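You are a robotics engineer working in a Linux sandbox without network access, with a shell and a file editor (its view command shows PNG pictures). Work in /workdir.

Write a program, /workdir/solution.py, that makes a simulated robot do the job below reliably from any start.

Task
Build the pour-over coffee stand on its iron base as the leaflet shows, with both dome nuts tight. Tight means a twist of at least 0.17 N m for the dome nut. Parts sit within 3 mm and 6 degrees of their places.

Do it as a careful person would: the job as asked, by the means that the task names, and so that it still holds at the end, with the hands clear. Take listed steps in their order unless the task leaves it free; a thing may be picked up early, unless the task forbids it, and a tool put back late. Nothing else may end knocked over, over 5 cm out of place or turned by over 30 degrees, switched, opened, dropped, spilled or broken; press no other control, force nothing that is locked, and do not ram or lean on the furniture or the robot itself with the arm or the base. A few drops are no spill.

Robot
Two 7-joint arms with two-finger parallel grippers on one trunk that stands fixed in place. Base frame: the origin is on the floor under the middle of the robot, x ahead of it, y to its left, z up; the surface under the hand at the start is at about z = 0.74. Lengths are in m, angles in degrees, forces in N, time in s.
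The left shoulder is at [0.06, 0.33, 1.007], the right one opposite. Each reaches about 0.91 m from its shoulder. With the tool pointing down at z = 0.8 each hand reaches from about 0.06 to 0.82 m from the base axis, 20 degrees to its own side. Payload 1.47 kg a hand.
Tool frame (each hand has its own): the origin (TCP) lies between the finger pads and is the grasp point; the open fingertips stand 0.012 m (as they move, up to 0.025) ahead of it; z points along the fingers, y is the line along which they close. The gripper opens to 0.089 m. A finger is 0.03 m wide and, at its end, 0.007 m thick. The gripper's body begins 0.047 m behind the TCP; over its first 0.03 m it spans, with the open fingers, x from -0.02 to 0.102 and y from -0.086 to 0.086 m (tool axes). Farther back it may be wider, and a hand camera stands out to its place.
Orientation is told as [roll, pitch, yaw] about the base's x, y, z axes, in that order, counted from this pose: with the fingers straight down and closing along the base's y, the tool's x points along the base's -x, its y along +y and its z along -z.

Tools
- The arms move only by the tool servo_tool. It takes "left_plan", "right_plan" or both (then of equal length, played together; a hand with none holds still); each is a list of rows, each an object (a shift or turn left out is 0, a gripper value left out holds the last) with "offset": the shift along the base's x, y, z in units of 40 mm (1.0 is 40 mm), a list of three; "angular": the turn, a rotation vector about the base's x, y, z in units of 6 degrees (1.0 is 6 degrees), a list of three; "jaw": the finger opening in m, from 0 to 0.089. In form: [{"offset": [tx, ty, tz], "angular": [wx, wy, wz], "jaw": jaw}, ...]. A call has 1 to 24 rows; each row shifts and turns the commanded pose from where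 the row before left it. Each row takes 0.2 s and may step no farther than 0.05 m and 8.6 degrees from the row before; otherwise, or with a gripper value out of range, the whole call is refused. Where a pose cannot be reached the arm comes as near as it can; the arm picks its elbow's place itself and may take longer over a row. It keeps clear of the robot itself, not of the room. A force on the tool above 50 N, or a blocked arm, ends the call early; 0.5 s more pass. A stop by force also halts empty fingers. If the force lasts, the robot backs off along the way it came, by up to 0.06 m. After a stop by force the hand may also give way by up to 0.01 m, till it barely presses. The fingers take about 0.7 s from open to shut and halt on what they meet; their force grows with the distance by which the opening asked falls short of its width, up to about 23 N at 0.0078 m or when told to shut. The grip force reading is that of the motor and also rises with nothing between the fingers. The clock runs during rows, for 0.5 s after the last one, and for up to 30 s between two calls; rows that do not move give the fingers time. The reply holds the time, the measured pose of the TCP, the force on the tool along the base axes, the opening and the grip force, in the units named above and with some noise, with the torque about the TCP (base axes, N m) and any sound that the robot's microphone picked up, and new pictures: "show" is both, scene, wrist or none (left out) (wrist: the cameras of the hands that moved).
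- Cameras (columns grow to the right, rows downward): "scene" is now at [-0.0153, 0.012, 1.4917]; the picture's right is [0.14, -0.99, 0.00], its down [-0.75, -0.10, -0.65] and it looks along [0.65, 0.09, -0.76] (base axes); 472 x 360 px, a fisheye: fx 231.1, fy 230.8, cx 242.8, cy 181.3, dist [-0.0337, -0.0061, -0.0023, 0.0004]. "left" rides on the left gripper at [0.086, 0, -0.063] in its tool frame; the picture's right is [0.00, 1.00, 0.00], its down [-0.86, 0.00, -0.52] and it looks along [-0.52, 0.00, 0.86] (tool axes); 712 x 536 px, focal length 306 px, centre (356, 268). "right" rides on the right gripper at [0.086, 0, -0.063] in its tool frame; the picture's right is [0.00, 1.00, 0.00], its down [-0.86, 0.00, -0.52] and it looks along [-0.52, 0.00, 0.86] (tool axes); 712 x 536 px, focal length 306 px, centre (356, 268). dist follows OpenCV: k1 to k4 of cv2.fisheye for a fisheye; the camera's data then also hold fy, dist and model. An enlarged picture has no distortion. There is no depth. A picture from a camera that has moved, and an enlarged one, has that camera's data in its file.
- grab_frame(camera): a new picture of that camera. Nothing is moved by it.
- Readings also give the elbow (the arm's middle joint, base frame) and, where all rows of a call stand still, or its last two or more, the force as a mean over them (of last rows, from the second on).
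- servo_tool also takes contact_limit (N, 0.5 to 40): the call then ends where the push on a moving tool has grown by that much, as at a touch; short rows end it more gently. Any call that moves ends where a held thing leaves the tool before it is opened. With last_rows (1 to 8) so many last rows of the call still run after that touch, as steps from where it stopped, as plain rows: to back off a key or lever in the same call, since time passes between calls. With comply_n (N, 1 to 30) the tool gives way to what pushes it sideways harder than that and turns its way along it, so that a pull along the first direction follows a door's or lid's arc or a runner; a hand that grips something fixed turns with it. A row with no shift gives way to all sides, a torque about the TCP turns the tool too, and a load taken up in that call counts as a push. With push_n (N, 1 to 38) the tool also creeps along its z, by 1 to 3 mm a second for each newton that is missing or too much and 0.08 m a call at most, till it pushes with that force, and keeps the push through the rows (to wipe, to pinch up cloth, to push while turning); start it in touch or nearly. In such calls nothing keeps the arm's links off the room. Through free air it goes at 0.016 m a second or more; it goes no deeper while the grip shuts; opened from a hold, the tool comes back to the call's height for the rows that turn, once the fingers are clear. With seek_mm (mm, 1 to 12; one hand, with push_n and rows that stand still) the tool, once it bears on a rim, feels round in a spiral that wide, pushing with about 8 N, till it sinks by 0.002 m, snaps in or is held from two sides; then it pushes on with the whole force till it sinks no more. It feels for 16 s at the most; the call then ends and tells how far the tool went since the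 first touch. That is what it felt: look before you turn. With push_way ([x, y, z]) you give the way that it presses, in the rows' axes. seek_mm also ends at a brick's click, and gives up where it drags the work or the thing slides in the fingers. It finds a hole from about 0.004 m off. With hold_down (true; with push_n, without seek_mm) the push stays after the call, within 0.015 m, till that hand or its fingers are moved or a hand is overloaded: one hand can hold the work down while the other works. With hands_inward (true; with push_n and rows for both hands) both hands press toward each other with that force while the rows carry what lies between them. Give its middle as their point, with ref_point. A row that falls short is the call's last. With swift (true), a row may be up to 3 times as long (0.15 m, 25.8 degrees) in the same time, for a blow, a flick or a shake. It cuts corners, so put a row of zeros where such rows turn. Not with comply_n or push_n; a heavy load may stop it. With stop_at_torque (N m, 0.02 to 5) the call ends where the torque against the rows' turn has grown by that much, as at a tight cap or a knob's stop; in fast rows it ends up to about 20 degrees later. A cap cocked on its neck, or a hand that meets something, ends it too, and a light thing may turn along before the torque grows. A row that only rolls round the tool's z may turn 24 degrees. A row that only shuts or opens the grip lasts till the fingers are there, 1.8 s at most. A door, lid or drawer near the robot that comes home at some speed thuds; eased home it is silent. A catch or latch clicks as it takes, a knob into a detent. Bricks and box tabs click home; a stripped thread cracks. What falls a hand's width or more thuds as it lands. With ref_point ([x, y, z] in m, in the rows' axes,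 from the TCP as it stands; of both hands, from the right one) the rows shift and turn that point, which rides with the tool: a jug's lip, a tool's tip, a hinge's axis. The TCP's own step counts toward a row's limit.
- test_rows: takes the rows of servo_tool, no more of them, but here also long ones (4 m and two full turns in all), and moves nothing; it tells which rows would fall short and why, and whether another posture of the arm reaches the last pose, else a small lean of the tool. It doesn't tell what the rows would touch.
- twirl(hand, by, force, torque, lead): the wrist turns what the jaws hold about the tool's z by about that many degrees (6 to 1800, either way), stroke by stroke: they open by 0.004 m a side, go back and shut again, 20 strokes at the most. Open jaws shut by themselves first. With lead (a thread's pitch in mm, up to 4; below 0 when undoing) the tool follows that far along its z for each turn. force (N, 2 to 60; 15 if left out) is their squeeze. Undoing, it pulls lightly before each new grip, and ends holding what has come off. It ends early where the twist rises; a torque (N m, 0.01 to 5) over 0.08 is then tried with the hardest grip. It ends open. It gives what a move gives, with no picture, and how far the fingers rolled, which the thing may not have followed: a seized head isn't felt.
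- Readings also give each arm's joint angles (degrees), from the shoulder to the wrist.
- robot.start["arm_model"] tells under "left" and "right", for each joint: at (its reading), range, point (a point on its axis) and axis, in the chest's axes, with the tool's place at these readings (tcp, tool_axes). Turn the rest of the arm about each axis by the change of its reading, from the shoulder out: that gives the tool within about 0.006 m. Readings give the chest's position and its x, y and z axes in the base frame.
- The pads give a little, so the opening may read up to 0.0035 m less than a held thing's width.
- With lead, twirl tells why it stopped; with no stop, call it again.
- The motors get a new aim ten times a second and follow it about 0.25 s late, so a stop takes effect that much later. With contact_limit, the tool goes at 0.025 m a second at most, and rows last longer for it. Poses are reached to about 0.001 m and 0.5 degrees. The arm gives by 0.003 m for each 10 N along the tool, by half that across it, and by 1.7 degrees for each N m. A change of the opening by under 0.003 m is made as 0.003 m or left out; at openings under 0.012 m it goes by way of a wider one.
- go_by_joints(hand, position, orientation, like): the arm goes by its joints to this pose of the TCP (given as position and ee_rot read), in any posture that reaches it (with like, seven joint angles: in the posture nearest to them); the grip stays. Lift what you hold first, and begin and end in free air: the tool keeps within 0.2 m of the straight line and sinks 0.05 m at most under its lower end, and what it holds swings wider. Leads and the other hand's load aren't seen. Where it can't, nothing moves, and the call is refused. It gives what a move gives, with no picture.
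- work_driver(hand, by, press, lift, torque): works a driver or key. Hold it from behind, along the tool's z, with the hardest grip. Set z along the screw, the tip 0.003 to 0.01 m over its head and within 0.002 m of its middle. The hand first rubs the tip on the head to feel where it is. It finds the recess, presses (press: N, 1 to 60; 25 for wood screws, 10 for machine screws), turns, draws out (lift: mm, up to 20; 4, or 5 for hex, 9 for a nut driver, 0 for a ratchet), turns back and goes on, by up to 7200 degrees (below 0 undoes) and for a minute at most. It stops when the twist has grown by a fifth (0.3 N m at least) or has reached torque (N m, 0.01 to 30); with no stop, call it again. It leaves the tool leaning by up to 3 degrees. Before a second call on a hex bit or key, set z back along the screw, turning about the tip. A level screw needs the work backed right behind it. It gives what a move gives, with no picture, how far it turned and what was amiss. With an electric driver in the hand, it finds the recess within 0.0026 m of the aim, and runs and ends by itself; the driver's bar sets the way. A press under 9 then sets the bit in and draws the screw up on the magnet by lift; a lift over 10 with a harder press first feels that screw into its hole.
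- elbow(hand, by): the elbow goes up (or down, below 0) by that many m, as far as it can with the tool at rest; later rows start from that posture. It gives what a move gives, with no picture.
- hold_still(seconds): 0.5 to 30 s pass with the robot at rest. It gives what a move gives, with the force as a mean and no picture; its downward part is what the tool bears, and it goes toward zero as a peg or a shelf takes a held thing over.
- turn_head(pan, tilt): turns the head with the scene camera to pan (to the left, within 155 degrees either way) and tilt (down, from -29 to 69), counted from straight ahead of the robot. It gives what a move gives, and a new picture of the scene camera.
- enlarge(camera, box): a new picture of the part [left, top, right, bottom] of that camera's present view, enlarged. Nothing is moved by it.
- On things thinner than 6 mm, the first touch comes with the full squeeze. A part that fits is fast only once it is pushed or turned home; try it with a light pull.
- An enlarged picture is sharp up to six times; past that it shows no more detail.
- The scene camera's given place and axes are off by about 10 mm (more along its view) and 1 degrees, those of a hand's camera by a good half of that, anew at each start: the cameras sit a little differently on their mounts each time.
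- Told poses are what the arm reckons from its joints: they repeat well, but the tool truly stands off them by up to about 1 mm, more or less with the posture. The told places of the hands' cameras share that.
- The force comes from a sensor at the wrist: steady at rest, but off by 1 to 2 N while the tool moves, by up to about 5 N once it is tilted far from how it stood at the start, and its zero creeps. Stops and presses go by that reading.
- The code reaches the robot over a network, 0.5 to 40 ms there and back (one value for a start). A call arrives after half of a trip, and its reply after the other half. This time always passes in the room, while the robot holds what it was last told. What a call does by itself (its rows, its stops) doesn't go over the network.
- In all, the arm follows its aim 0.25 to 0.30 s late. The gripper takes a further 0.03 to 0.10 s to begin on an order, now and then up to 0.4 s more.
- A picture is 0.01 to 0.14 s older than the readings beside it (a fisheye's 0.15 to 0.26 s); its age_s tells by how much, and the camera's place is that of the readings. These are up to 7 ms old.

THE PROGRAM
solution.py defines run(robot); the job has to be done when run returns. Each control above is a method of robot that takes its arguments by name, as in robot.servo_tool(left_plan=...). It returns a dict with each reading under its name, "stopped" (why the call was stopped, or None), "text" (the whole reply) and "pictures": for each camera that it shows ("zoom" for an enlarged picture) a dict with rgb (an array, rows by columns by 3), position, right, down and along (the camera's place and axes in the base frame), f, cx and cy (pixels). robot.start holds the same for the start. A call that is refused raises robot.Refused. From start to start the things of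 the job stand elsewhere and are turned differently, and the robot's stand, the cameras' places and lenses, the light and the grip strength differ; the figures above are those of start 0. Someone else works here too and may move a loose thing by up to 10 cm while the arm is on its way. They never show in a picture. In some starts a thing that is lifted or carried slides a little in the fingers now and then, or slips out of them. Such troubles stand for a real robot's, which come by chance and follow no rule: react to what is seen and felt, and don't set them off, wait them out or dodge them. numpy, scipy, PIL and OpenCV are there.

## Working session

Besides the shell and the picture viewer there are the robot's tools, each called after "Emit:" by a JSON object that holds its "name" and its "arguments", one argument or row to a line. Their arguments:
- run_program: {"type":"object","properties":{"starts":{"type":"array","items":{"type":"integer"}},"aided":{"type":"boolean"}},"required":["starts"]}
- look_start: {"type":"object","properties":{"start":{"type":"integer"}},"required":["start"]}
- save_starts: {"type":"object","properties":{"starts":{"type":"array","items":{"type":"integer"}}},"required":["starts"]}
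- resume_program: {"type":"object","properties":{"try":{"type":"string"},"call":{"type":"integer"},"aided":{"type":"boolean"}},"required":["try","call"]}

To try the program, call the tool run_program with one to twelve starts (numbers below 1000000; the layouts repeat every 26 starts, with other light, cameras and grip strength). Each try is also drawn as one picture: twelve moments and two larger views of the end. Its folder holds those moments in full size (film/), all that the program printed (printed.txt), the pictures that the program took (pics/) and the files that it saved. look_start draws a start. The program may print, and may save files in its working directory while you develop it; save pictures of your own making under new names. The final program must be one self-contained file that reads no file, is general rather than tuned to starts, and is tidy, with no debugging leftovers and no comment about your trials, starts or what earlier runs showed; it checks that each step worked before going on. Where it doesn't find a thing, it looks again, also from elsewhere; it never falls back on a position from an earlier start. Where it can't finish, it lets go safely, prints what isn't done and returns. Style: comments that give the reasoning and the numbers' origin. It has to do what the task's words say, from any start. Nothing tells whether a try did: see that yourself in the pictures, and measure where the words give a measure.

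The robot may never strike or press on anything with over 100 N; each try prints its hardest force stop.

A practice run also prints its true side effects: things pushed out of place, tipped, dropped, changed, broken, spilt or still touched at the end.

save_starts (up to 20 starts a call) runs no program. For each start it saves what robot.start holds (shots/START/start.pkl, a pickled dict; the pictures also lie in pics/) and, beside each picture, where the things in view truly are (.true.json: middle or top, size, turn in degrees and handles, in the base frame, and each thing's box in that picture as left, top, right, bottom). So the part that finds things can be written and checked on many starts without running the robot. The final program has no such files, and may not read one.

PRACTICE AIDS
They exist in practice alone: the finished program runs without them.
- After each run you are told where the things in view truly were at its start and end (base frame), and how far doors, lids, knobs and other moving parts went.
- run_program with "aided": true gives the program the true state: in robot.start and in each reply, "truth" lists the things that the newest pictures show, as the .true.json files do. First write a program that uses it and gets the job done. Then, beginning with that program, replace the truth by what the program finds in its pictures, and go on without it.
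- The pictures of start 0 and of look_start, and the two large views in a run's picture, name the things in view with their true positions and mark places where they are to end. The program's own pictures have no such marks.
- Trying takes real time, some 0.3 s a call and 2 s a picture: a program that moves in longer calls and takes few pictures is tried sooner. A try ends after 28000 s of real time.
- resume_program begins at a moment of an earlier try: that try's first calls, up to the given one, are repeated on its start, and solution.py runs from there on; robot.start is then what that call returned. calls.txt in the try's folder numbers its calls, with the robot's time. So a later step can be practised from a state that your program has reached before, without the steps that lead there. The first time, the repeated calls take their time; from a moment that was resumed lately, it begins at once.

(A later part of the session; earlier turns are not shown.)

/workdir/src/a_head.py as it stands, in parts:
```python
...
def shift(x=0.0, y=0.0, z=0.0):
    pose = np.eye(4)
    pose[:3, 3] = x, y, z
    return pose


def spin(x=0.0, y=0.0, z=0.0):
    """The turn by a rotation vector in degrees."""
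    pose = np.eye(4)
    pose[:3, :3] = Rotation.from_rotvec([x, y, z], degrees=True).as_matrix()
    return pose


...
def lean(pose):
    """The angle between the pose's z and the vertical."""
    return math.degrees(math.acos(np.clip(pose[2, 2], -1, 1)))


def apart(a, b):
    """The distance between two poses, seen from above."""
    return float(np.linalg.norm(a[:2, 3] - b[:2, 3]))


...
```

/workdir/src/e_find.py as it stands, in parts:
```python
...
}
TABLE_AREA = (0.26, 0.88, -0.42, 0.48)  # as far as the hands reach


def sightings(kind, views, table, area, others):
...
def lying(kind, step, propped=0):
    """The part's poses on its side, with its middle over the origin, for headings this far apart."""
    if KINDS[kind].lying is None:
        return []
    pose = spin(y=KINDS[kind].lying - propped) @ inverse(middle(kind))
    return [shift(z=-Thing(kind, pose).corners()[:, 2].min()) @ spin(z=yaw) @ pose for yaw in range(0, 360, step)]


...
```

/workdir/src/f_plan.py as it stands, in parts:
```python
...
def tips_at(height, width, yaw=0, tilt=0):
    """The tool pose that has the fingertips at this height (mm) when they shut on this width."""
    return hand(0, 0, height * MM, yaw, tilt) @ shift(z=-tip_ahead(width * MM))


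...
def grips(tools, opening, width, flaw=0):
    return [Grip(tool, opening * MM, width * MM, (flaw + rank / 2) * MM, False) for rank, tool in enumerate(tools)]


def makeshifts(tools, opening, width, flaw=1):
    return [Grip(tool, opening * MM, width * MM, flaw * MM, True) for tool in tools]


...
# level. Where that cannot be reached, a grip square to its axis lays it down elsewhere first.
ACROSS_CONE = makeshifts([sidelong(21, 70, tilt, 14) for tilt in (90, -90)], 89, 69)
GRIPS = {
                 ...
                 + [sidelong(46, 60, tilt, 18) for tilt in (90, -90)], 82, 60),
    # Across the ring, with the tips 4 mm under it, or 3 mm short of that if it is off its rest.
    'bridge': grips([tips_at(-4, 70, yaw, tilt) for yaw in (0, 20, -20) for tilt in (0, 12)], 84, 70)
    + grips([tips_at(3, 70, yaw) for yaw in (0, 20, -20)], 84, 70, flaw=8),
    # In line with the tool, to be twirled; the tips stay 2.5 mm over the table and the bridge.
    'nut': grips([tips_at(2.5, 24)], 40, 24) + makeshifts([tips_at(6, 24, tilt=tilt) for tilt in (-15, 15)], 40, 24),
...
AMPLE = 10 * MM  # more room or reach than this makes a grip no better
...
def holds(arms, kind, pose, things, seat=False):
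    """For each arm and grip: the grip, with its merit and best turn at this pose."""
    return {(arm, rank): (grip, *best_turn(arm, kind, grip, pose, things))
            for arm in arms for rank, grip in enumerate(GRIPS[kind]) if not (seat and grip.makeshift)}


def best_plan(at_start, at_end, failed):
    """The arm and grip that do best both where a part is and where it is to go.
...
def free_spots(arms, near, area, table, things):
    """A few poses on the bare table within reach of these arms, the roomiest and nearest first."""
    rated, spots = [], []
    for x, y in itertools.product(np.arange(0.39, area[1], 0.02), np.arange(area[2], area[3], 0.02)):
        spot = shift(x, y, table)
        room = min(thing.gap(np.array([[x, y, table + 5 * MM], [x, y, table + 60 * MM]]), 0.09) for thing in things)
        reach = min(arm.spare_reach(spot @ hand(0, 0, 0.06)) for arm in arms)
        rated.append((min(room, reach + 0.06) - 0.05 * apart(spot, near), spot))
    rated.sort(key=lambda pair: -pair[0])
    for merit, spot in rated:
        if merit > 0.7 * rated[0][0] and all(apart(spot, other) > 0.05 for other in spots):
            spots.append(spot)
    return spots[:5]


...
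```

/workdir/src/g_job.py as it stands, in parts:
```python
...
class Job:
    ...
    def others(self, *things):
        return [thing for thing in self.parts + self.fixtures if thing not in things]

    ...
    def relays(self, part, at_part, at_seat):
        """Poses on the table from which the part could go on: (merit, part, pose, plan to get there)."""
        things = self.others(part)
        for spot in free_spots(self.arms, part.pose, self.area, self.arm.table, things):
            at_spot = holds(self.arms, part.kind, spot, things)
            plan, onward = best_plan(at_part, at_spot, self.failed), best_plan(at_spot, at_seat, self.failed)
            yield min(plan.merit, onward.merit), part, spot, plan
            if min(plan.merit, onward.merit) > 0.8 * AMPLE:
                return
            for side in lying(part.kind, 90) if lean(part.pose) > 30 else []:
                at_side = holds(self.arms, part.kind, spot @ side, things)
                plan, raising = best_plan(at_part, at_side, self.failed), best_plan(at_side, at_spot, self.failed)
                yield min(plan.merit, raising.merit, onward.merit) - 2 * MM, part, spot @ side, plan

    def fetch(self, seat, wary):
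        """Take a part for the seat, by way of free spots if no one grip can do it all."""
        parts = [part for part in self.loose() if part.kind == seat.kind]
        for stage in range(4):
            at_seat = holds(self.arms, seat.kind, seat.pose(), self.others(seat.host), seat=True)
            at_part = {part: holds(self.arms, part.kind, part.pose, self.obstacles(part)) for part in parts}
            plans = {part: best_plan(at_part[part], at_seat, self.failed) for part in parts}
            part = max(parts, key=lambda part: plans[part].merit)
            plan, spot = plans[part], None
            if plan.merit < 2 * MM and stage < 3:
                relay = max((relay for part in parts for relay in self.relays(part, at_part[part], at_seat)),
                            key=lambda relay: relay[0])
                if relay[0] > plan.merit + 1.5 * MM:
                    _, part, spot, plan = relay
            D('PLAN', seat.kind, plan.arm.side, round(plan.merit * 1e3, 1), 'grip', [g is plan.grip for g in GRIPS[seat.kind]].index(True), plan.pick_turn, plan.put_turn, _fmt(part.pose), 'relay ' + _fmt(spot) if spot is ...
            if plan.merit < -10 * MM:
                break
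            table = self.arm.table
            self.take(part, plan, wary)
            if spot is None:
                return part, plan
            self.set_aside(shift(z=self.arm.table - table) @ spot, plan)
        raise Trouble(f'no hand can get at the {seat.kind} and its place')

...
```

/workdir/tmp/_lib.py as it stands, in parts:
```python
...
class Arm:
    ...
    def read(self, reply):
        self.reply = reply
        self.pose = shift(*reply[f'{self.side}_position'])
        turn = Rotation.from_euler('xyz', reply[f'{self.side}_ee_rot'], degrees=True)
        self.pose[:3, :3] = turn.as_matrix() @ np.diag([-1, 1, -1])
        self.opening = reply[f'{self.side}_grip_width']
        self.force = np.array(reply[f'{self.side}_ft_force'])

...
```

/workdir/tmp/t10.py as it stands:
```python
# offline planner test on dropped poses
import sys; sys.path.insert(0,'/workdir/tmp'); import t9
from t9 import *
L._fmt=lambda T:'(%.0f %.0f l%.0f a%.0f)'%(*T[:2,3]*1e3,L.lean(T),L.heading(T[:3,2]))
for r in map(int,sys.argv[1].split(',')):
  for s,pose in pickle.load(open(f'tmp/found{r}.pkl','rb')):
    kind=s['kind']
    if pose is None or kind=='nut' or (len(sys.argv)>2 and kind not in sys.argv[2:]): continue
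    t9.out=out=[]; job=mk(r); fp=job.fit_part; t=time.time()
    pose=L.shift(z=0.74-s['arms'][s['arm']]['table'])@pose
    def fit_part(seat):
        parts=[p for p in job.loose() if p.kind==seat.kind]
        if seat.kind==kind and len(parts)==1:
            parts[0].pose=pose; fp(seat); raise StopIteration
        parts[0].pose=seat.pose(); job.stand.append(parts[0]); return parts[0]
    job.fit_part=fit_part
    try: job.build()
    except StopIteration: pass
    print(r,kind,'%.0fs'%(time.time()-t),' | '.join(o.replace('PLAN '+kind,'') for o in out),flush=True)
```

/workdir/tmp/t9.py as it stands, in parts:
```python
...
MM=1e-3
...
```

```bash
cd /workdir && python3 - <<'E'
def sub(f,a,b,n=1):
    s=open(f).read(); assert s.count(a)>=1,(f,a); open(f,'w').write(s.replace(a,b) if n==0 else s.replace(a,b,n))
f='src/f_plan.py'
sub(f,'''    + grips([tips_at(3, 70, yaw) for yaw in (0, 20, -20)], 84, 70, flaw=8),
''','''    + grips([tips_at(3, 70, yaw) for yaw in (0, 20, -20, 42, -42)], 84, 70, flaw=5)
    + makeshifts([spin(z=turn) @ shift(y=28 * MM) @ tips_at(3, 14, yaw)
                  for turn in (0, 30, -30) for yaw in (0, 180)], 26, 14, flaw=3),
''')
sub(f,"    # Across the ring, with the tips 4 mm under it, or 3 mm short of that if it is off its rest.\n","    # Across the ring, with the tips 4 mm under it. Off its rest, they stay 3 mm over the underside,\n    # and close to the stand there is only room to pinch the ring's wall.\n")
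sub(f,"for tilt in (90, -90)], 89, 69)","for tilt in (90, -90, 115, -115)], 89, 69)")
sub(f,"rated.append((min(room, reach + 0.06) - 0.05 * apart(spot, near), spot))","rated.append((min(room, reach + 0.06, x - TABLE_FRONT) - 0.05 * apart(spot, near), spot))")
sub(f,"np.arange(0.39, area[1], 0.02)","np.arange(TABLE_FRONT + 0.06, area[1], 0.02)")
sub('src/e_find.py',"# as far as the hands reach\n","# as far as the hands reach\nTABLE_FRONT = 0.33  # a little inside the table's front edge\n")
f='src/g_job.py'
sub(f,'''        things = self.others(part)
        for spot in free_spots(self.arms, part.pose, self.area, self.arm.table, things):
            at_spot = holds(self.arms, part.kind, spot, things)
            plan, onward = best_plan(at_part, at_spot, self.failed), best_plan(at_spot, at_seat, self.failed)
            yield min(plan.merit, onward.merit), part, spot, plan
            if min(plan.merit, onward.merit) > 0.8 * AMPLE:
                return
            for side in lying(part.kind, 90) if lean(part.pose) > 30 else []:
                at_side = holds(self.arms, part.kind, spot @ side, things)
                plan, raising = best_plan(at_part, at_side, self.failed), best_plan(at_side, at_spot, self.failed)
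                yield min(plan.merit, raising.merit, onward.merit) - 2 * MM, part, spot @ side, plan
''','''        def rated(pose, *stages):
            legs = [best_plan(start, end, self.failed) for start, end in zip(stages, stages[1:])]
            merits = [leg.merit for leg in legs]
            # Each leg is a further chance of a mishap.
            return 0.8 * min(merits) + 0.2 * np.mean(merits) - 2 * MM * (len(legs) - 1), part, pose, legs[0]

        things = self.others(part)
        for spot in free_spots(self.arms, part.pose, self.area, self.arm.table, things):
            at_spot = holds(self.arms, part.kind, spot, things)
            yield rated(spot, at_part, at_spot, at_seat)
            for side in lying(part.kind, 90) if lean(part.pose) > 30 else []:
                at_side = holds(self.arms, part.kind, spot @ side, things)
                yield rated(spot @ side, at_part, at_side, at_spot, at_seat)
''')
sub(f,"if relay[0] > plan.merit + 1.5 * MM:","if relay[0] > plan.merit:")
E
(python3 tmp/t10.py 1,4,5 > tmp/o1.txt 2>&1 & python3 tmp/t10.py 6,8,11 > tmp/o2.txt 2>&1; wait); cat tmp/o1.txt tmp/o2.txt | sort -k2,2 -s | grep -v "^. *[a-z]* [12]s  [a-z]* [1-9]"; python3 tmp/t9.py 0 7 10
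```

```text
1 beaker 17s  right 11.3 grip 3 180 45 (424 41 l90 a156) relay (410 -26 l0 a0) |  left 11.8 grip 2 315 30 (410 -26 l0 a0) 
4 beaker 32s  left -4.1 grip 6 15 15 (682 156 l95 a-42) relay (410 170 l90 a-90) |  right 11.5 grip 3 180 90 (410 170 l90 a-90) relay (410 4 l0 a0) |  left 11.8 grip 2 315 30 (410 4 l0 a0) 
6 beaker 32s  left 11.6 grip 7 165 165 (393 58 l92 a113) relay (410 18 l90 a90) |  left 11.6 grip 3 180 345 (410 18 l90 a90) relay (430 184 l0 a0) |  left 11.7 grip 2 345 30 (430 184 l0 a0) 
8 beaker 17s  left 8.4 grip 3 180 330 (663 281 l89 a75) relay (410 114 l0 a0) |  left 11.8 grip 2 330 30 (410 114 l0 a0) 
11 beaker 31s  left 11.7 grip 7 180 195 (663 119 l88 a118) relay (576 54 l90 a180) |  left 11.8 grip 3 180 315 (576 54 l90 a180) relay (410 54 l0 a0) |  right 11.9 grip 2 45 330 (410 54 l0 a0) 
1 bridge 3s  left 6.1 grip 14 0 180 (592 20 l17 a167) relay (450 234 l0 a0) |  left 6.7 grip 6 0 0 (450 234 l0 a0) 
4 bridge 3s  right -6.6 grip 16 180 180 (580 63 l17 a178) relay (410 4 l0 a0) |  left 7.1 grip 6 0 0 (410 4 l0 a0) 
5 bridge 3s  right -0.3 grip 15 0 0 (531 -49 l0 a-77) relay (410 114 l0 a0) |  right 6.8 grip 6 0 180 (410 114 l0 a0) 
6 bridge 3s  left -1.4 grip 13 180 0 (583 -11 l13 a-176) relay (430 164 l0 a0) |  right 5.0 grip 6 0 180 (430 164 l0 a0) 
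8 bridge 3s  left -24.4 grip 1 180 0 (620 41 l0 a102)  | TROUBLE no hand can get at the bridge and its place
11 bridge 3s  right -3.1 grip 16 180 180 (584 -57 l15 a179) relay (430 -166 l0 a0) |  right 6.9 grip 6 0 0 (430 -166 l0 a0) 
1 dripper 12s  left -7.8 grip 2 15 0 (583 -74 l77 a-93) relay (450 206 l76 a-90) |  left 9.6 grip 0 90 105 (450 206 l76 a-90) 
4 dripper 12s  left 11.4 grip 4 15 345 (523 -46 l77 a-9) relay (430 256 l76 a-90) |  left 9.7 grip 0 90 90 (430 256 l76 a-90) 
11 dripper 1s  right 9.1 grip 0 90 330 (536 -275 l76 a-61) 
6 filter 11s  right 10.6 grip 2 15 0 (690 -198 l69 a-63) relay (400 -156 l69 a0) |  right 12.3 grip 0 105 165 (400 -156 l69 a0) 
8 filter 12s  right 0.3 grip 4 15 345 (714 -86 l69 a68) relay (420 -126 l69 a0) |  right 12.1 grip 0 105 165 (420 -126 l69 a0) 
11 filter 12s  right -7.0 grip 2 0 0 (723 -158 l70 a44) relay (450 24 l69 a90) |  left 12.0 grip 1 75 0 (450 24 l69 a90) 
1 post 19s  left 8.5 grip 6 180 0 (709 133 l90 a-13) relay (510 280 l90 a-90) |  left 10.7 grip 1 180 0 (510 280 l90 a-90) relay (410 274 l0 a0) |  right 12.6 grip 0 90 90 (410 274 l0 a0) 
1 post 19s  right 1.3 grip 2 180 180 (781 -36 l79 a178) relay (576 214 l90 a180) |  left 12.0 grip 1 180 0 (576 214 l90 a180) relay (410 274 l0 a0) |  right 12.6 grip 0 90 90 (410 274 l0 a0) 
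4 post 27s  left 10.9 grip 6 0 0 (737 149 l104 a-39) relay (430 310 l90 a-90) |  right 11.4 grip 1 180 90 (430 310 l90 a-90) relay (410 4 l0 a0) |  left 12.7 grip 0 0 90 (410 4 l0 a0) 
5 post 11s  right 1.5 grip 1 180 90 (748 5 l89 a-166) relay (430 -86 l0 a0) |  right 12.7 grip 0 0 90 (430 -86 l0 a0) 
5 post 14s  right -1.8 grip 15 180 0 (680 87 l78 a-125) relay (430 -86 l0 a0) |  right 12.7 grip 0 0 90 (430 -86 l0 a0) 
6 post 27s  left -5.2 grip 20 0 0 (729 23 l91 a-73) relay (410 -50 l90 a-90) |  right 11.5 grip 8 180 90 (410 -50 l90 a-90) relay (410 -116 l0 a0) |  left 12.8 grip 0 270 90 (410 -116 l0 a0) 
6 post 26s  right 6.2 grip 6 0 0 (751 -49 l90 a52) relay (430 -262 l90 a90) |  left 11.8 grip 8 180 0 (430 -262 l90 a90) relay (430 184 l0 a0) |  right 12.8 grip 0 90 90 (430 184 l0 a0) 
8 post 25s  left -0.8 grip 5 180 180 (737 162 l90 a-169) relay (476 34 l90 a180) |  left 11.7 grip 8 180 0 (476 34 l90 a180) relay (410 114 l0 a0) |  right 12.7 grip 0 90 90 (410 114 l0 a0) 
11 post 27s  right 10.1 grip 13 0 0 (761 -60 l62 a-12) relay (530 -12 l90 a90) |  left 11.5 grip 1 180 0 (530 -12 l90 a90) relay (410 54 l0 a0) |  left 12.8 grip 0 0 270 (410 54 l0 a0) 
11 post 0s  right 12.8 grip 0 270 270 (733 6 l0 a-164) 
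0 29s post L 5.6 g0 | post L 12.4 g0 | beaker L 11.8 g2 | bridge L 11.3 g0 | nut L 12.4 g0 RELAY | nut R 10.2 g0 | nut L 10.9 g1 RELAY | nut L 10.6 g0 | dripper R 12.4 g0 | filter R 12.1 g0
7 11s post R 5.0 g0 | post L 12.6 g0 | beaker L 11.8 g2 | bridge L 1.3 g3 | nut R 10.3 g0 | nut L 10.6 g0 | dripper R 12.5 g0 | filter R 12.5 g0
10 20s post L 8.8 g0 | post L 12.9 g0 | beaker L 11.8 g2 | bridge L 11.4 g0 | nut L 13.1 g0 RELAY | nut R 10.4 g0 | nut L 10.2 g0 | dripper L 12.7 g0 | filter R 12.0 g1
```

```bash
cd /workdir && ls -la . src tmp | head -120 && wc -l src/*
```

```text
.:
total 156
drwxr-xr-x 10 agent agent  4096 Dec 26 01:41 .
drwxr-xr-x 22 root  root   4096 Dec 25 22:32 ..
drwxr-xr-x  2 agent agent  4096 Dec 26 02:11 __pycache__
-rw-r--r--  1 agent agent  2992 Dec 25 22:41 ba.py
-rwxr-xr-x  1 agent agent   236 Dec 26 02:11 build.sh
-rw-r--r--  1 agent agent  3928 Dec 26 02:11 dbg.py
-rw-r--r--  1 agent agent  1972 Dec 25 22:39 dev0.py
-rw-r--r--  1 agent agent  3764 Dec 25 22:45 geo.py
-rwxr-xr-x  1 agent agent   433 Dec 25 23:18 lg.sh
-rw-r--r--  1 agent agent   525 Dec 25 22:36 mont.py
drwxr-xr-x  2 agent agent  4096 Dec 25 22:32 pics
-rwxr-xr-x  1 agent agent   525 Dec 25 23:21 resume.sh
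drwxr-xr-x 50 agent agent  4096 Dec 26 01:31 runs
drwxr-xr-x 15 agent agent  4096 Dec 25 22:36 shots
-rw-r--r--  1 agent agent 74112 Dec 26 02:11 solution.py
drwxr-xr-x  2 agent agent  4096 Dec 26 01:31 src
drwxr-xr-x  2 agent agent  4096 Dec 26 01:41 src_bak_0140
drwxr-xr-x  3 agent agent  4096 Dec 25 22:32 start0
drwxr-xr-x  2 agent agent  4096 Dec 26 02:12 tmp

src:
total 104
drwxr-xr-x  2 agent agent  4096 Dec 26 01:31 .
drwxr-xr-x 10 agent agent  4096 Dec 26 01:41 ..
-rw-r--r--  1 agent agent  2129 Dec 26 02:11 a_head.py
-rw-r--r--  1 agent agent  7386 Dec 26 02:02 b_shapes.py
-rw-r--r--  1 agent agent 14053 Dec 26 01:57 c_vision.py
-rw-r--r--  1 agent agent  8484 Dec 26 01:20 d_arm.py
-rw-r--r--  1 agent agent  9830 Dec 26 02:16 e_find.py
-rw-r--r--  1 agent agent  7631 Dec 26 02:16 f_plan.py
-rw-r--r--  1 agent agent 25816 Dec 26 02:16 g_job.py
-rw-r--r--  1 agent agent  5171 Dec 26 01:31 z_dev.py

tmp:
total 5712
drwxr-xr-x  2 agent agent    4096 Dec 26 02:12 .
drwxr-xr-x 10 agent agent    4096 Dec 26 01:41 ..
-rw-r--r--  1 agent agent   75329 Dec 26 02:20 _lib.py
-rw-r--r--  1 agent agent    6040 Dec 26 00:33 _res.py
-rw-r--r--  1 agent agent 1290267 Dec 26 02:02 a.png
-rw-r--r--  1 agent agent 1012178 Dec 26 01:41 b.png
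-rw-r--r--  1 agent agent     637 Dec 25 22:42 cal004.pkl
-rw-r--r--  1 agent agent    1298 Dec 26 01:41 drops.py
-rw-r--r--  1 agent agent     265 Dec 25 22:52 e1.py
-rw-r--r--  1 agent agent     928 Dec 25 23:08 e2.py
-rw-r--r--  1 agent agent    2462 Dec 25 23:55 exp1.py
-rw-r--r--  1 agent agent     411 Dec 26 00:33 exp2.py
-rw-r--r--  1 agent agent     822 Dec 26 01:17 exp3.py
-rw-r--r--  1 agent agent    3115 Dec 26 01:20 exp4.py
-rw-r--r--  1 agent agent    2175 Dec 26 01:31 exp5.py
-rw-r--r--  1 agent agent   48290 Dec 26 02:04 found1.pkl
-rw-r--r--  1 agent agent   42265 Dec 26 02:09 found11.pkl
-rw-r--r--  1 agent agent   41337 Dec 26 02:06 found4.pkl
-rw-r--r--  1 agent agent   46761 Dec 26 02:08 found5.pkl
-rw-r--r--  1 agent agent   48012 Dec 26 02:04 found6.pkl
-rw-r--r--  1 agent agent   45986 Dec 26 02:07 found8.pkl
-rw-r--r--  1 agent agent    1921 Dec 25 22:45 m1.py
-rw-r--r--  1 agent agent    3038 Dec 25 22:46 m2.py
-rw-r--r--  1 agent agent    1626 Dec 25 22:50 m3.py
-rw-r--r--  1 agent agent    1644 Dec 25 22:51 m4.py
-rw-r--r--  1 agent agent     580 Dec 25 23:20 o1
-rw-r--r--  1 agent agent    2012 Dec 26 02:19 o1.txt
-rw-r--r--  1 agent agent     583 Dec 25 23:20 o2
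-rw-r--r--  1 agent agent    2231 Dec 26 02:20 o2.txt
-rw-r--r--  1 agent agent      71 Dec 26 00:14 quick.py
-rw-r--r--  1 agent agent    4959 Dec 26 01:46 s1.py
-rw-r--r--  1 agent agent    3279 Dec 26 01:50 s2.py
-rw-r--r--  1 agent agent     825 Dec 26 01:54 s3.py
-rw-r--r--  1 agent agent    1219 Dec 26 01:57 s4.py
-rw-r--r--  1 agent agent     420 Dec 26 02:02 s5.py
-rw-r--r--  1 agent agent  366881 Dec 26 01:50 s_beaker.png
-rw-r--r--  1 agent agent  396197 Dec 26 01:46 s_bridge.png
-rw-r--r--  1 agent agent  409678 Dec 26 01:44 s_dripper.png
-rw-r--r--  1 agent agent  391017 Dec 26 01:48 s_filter.png
-rw-r--r--  1 agent agent  632240 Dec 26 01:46 s_nut.png
-rw-r--r--  1 agent agent  810181 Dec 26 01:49 s_post.png
-rw-r--r--  1 agent agent     829 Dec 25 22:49 t1.py
-rw-r--r--  1 agent agent     991 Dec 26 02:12 t10.py
-rw-r--r--  1 agent agent     725 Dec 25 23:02 t2.py
-rw-r--r--  1 agent agent     654 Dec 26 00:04 t3.py
-rw-r--r--  1 agent agent    2652 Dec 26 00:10 t4.py
-rw-r--r--  1 agent agent     450 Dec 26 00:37 t5.py
-rw-r--r--  1 agent agent     728 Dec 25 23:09 t6.py
-rw-r--r--  1 agent agent     460 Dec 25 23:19 t7.py
-rw-r--r--  1 agent agent    1690 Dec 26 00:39 t8.py
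-rw-r--r--  1 agent agent    1955 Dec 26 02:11 t9.py
   78 src/a_head.py
  142 src/b_shapes.py
  283 src/c_vision.py
  175 src/d_arm.py
  195 src/e_find.py
  139 src/f_plan.py
  508 src/g_job.py
   77 src/z_dev.py
 1597 total
```

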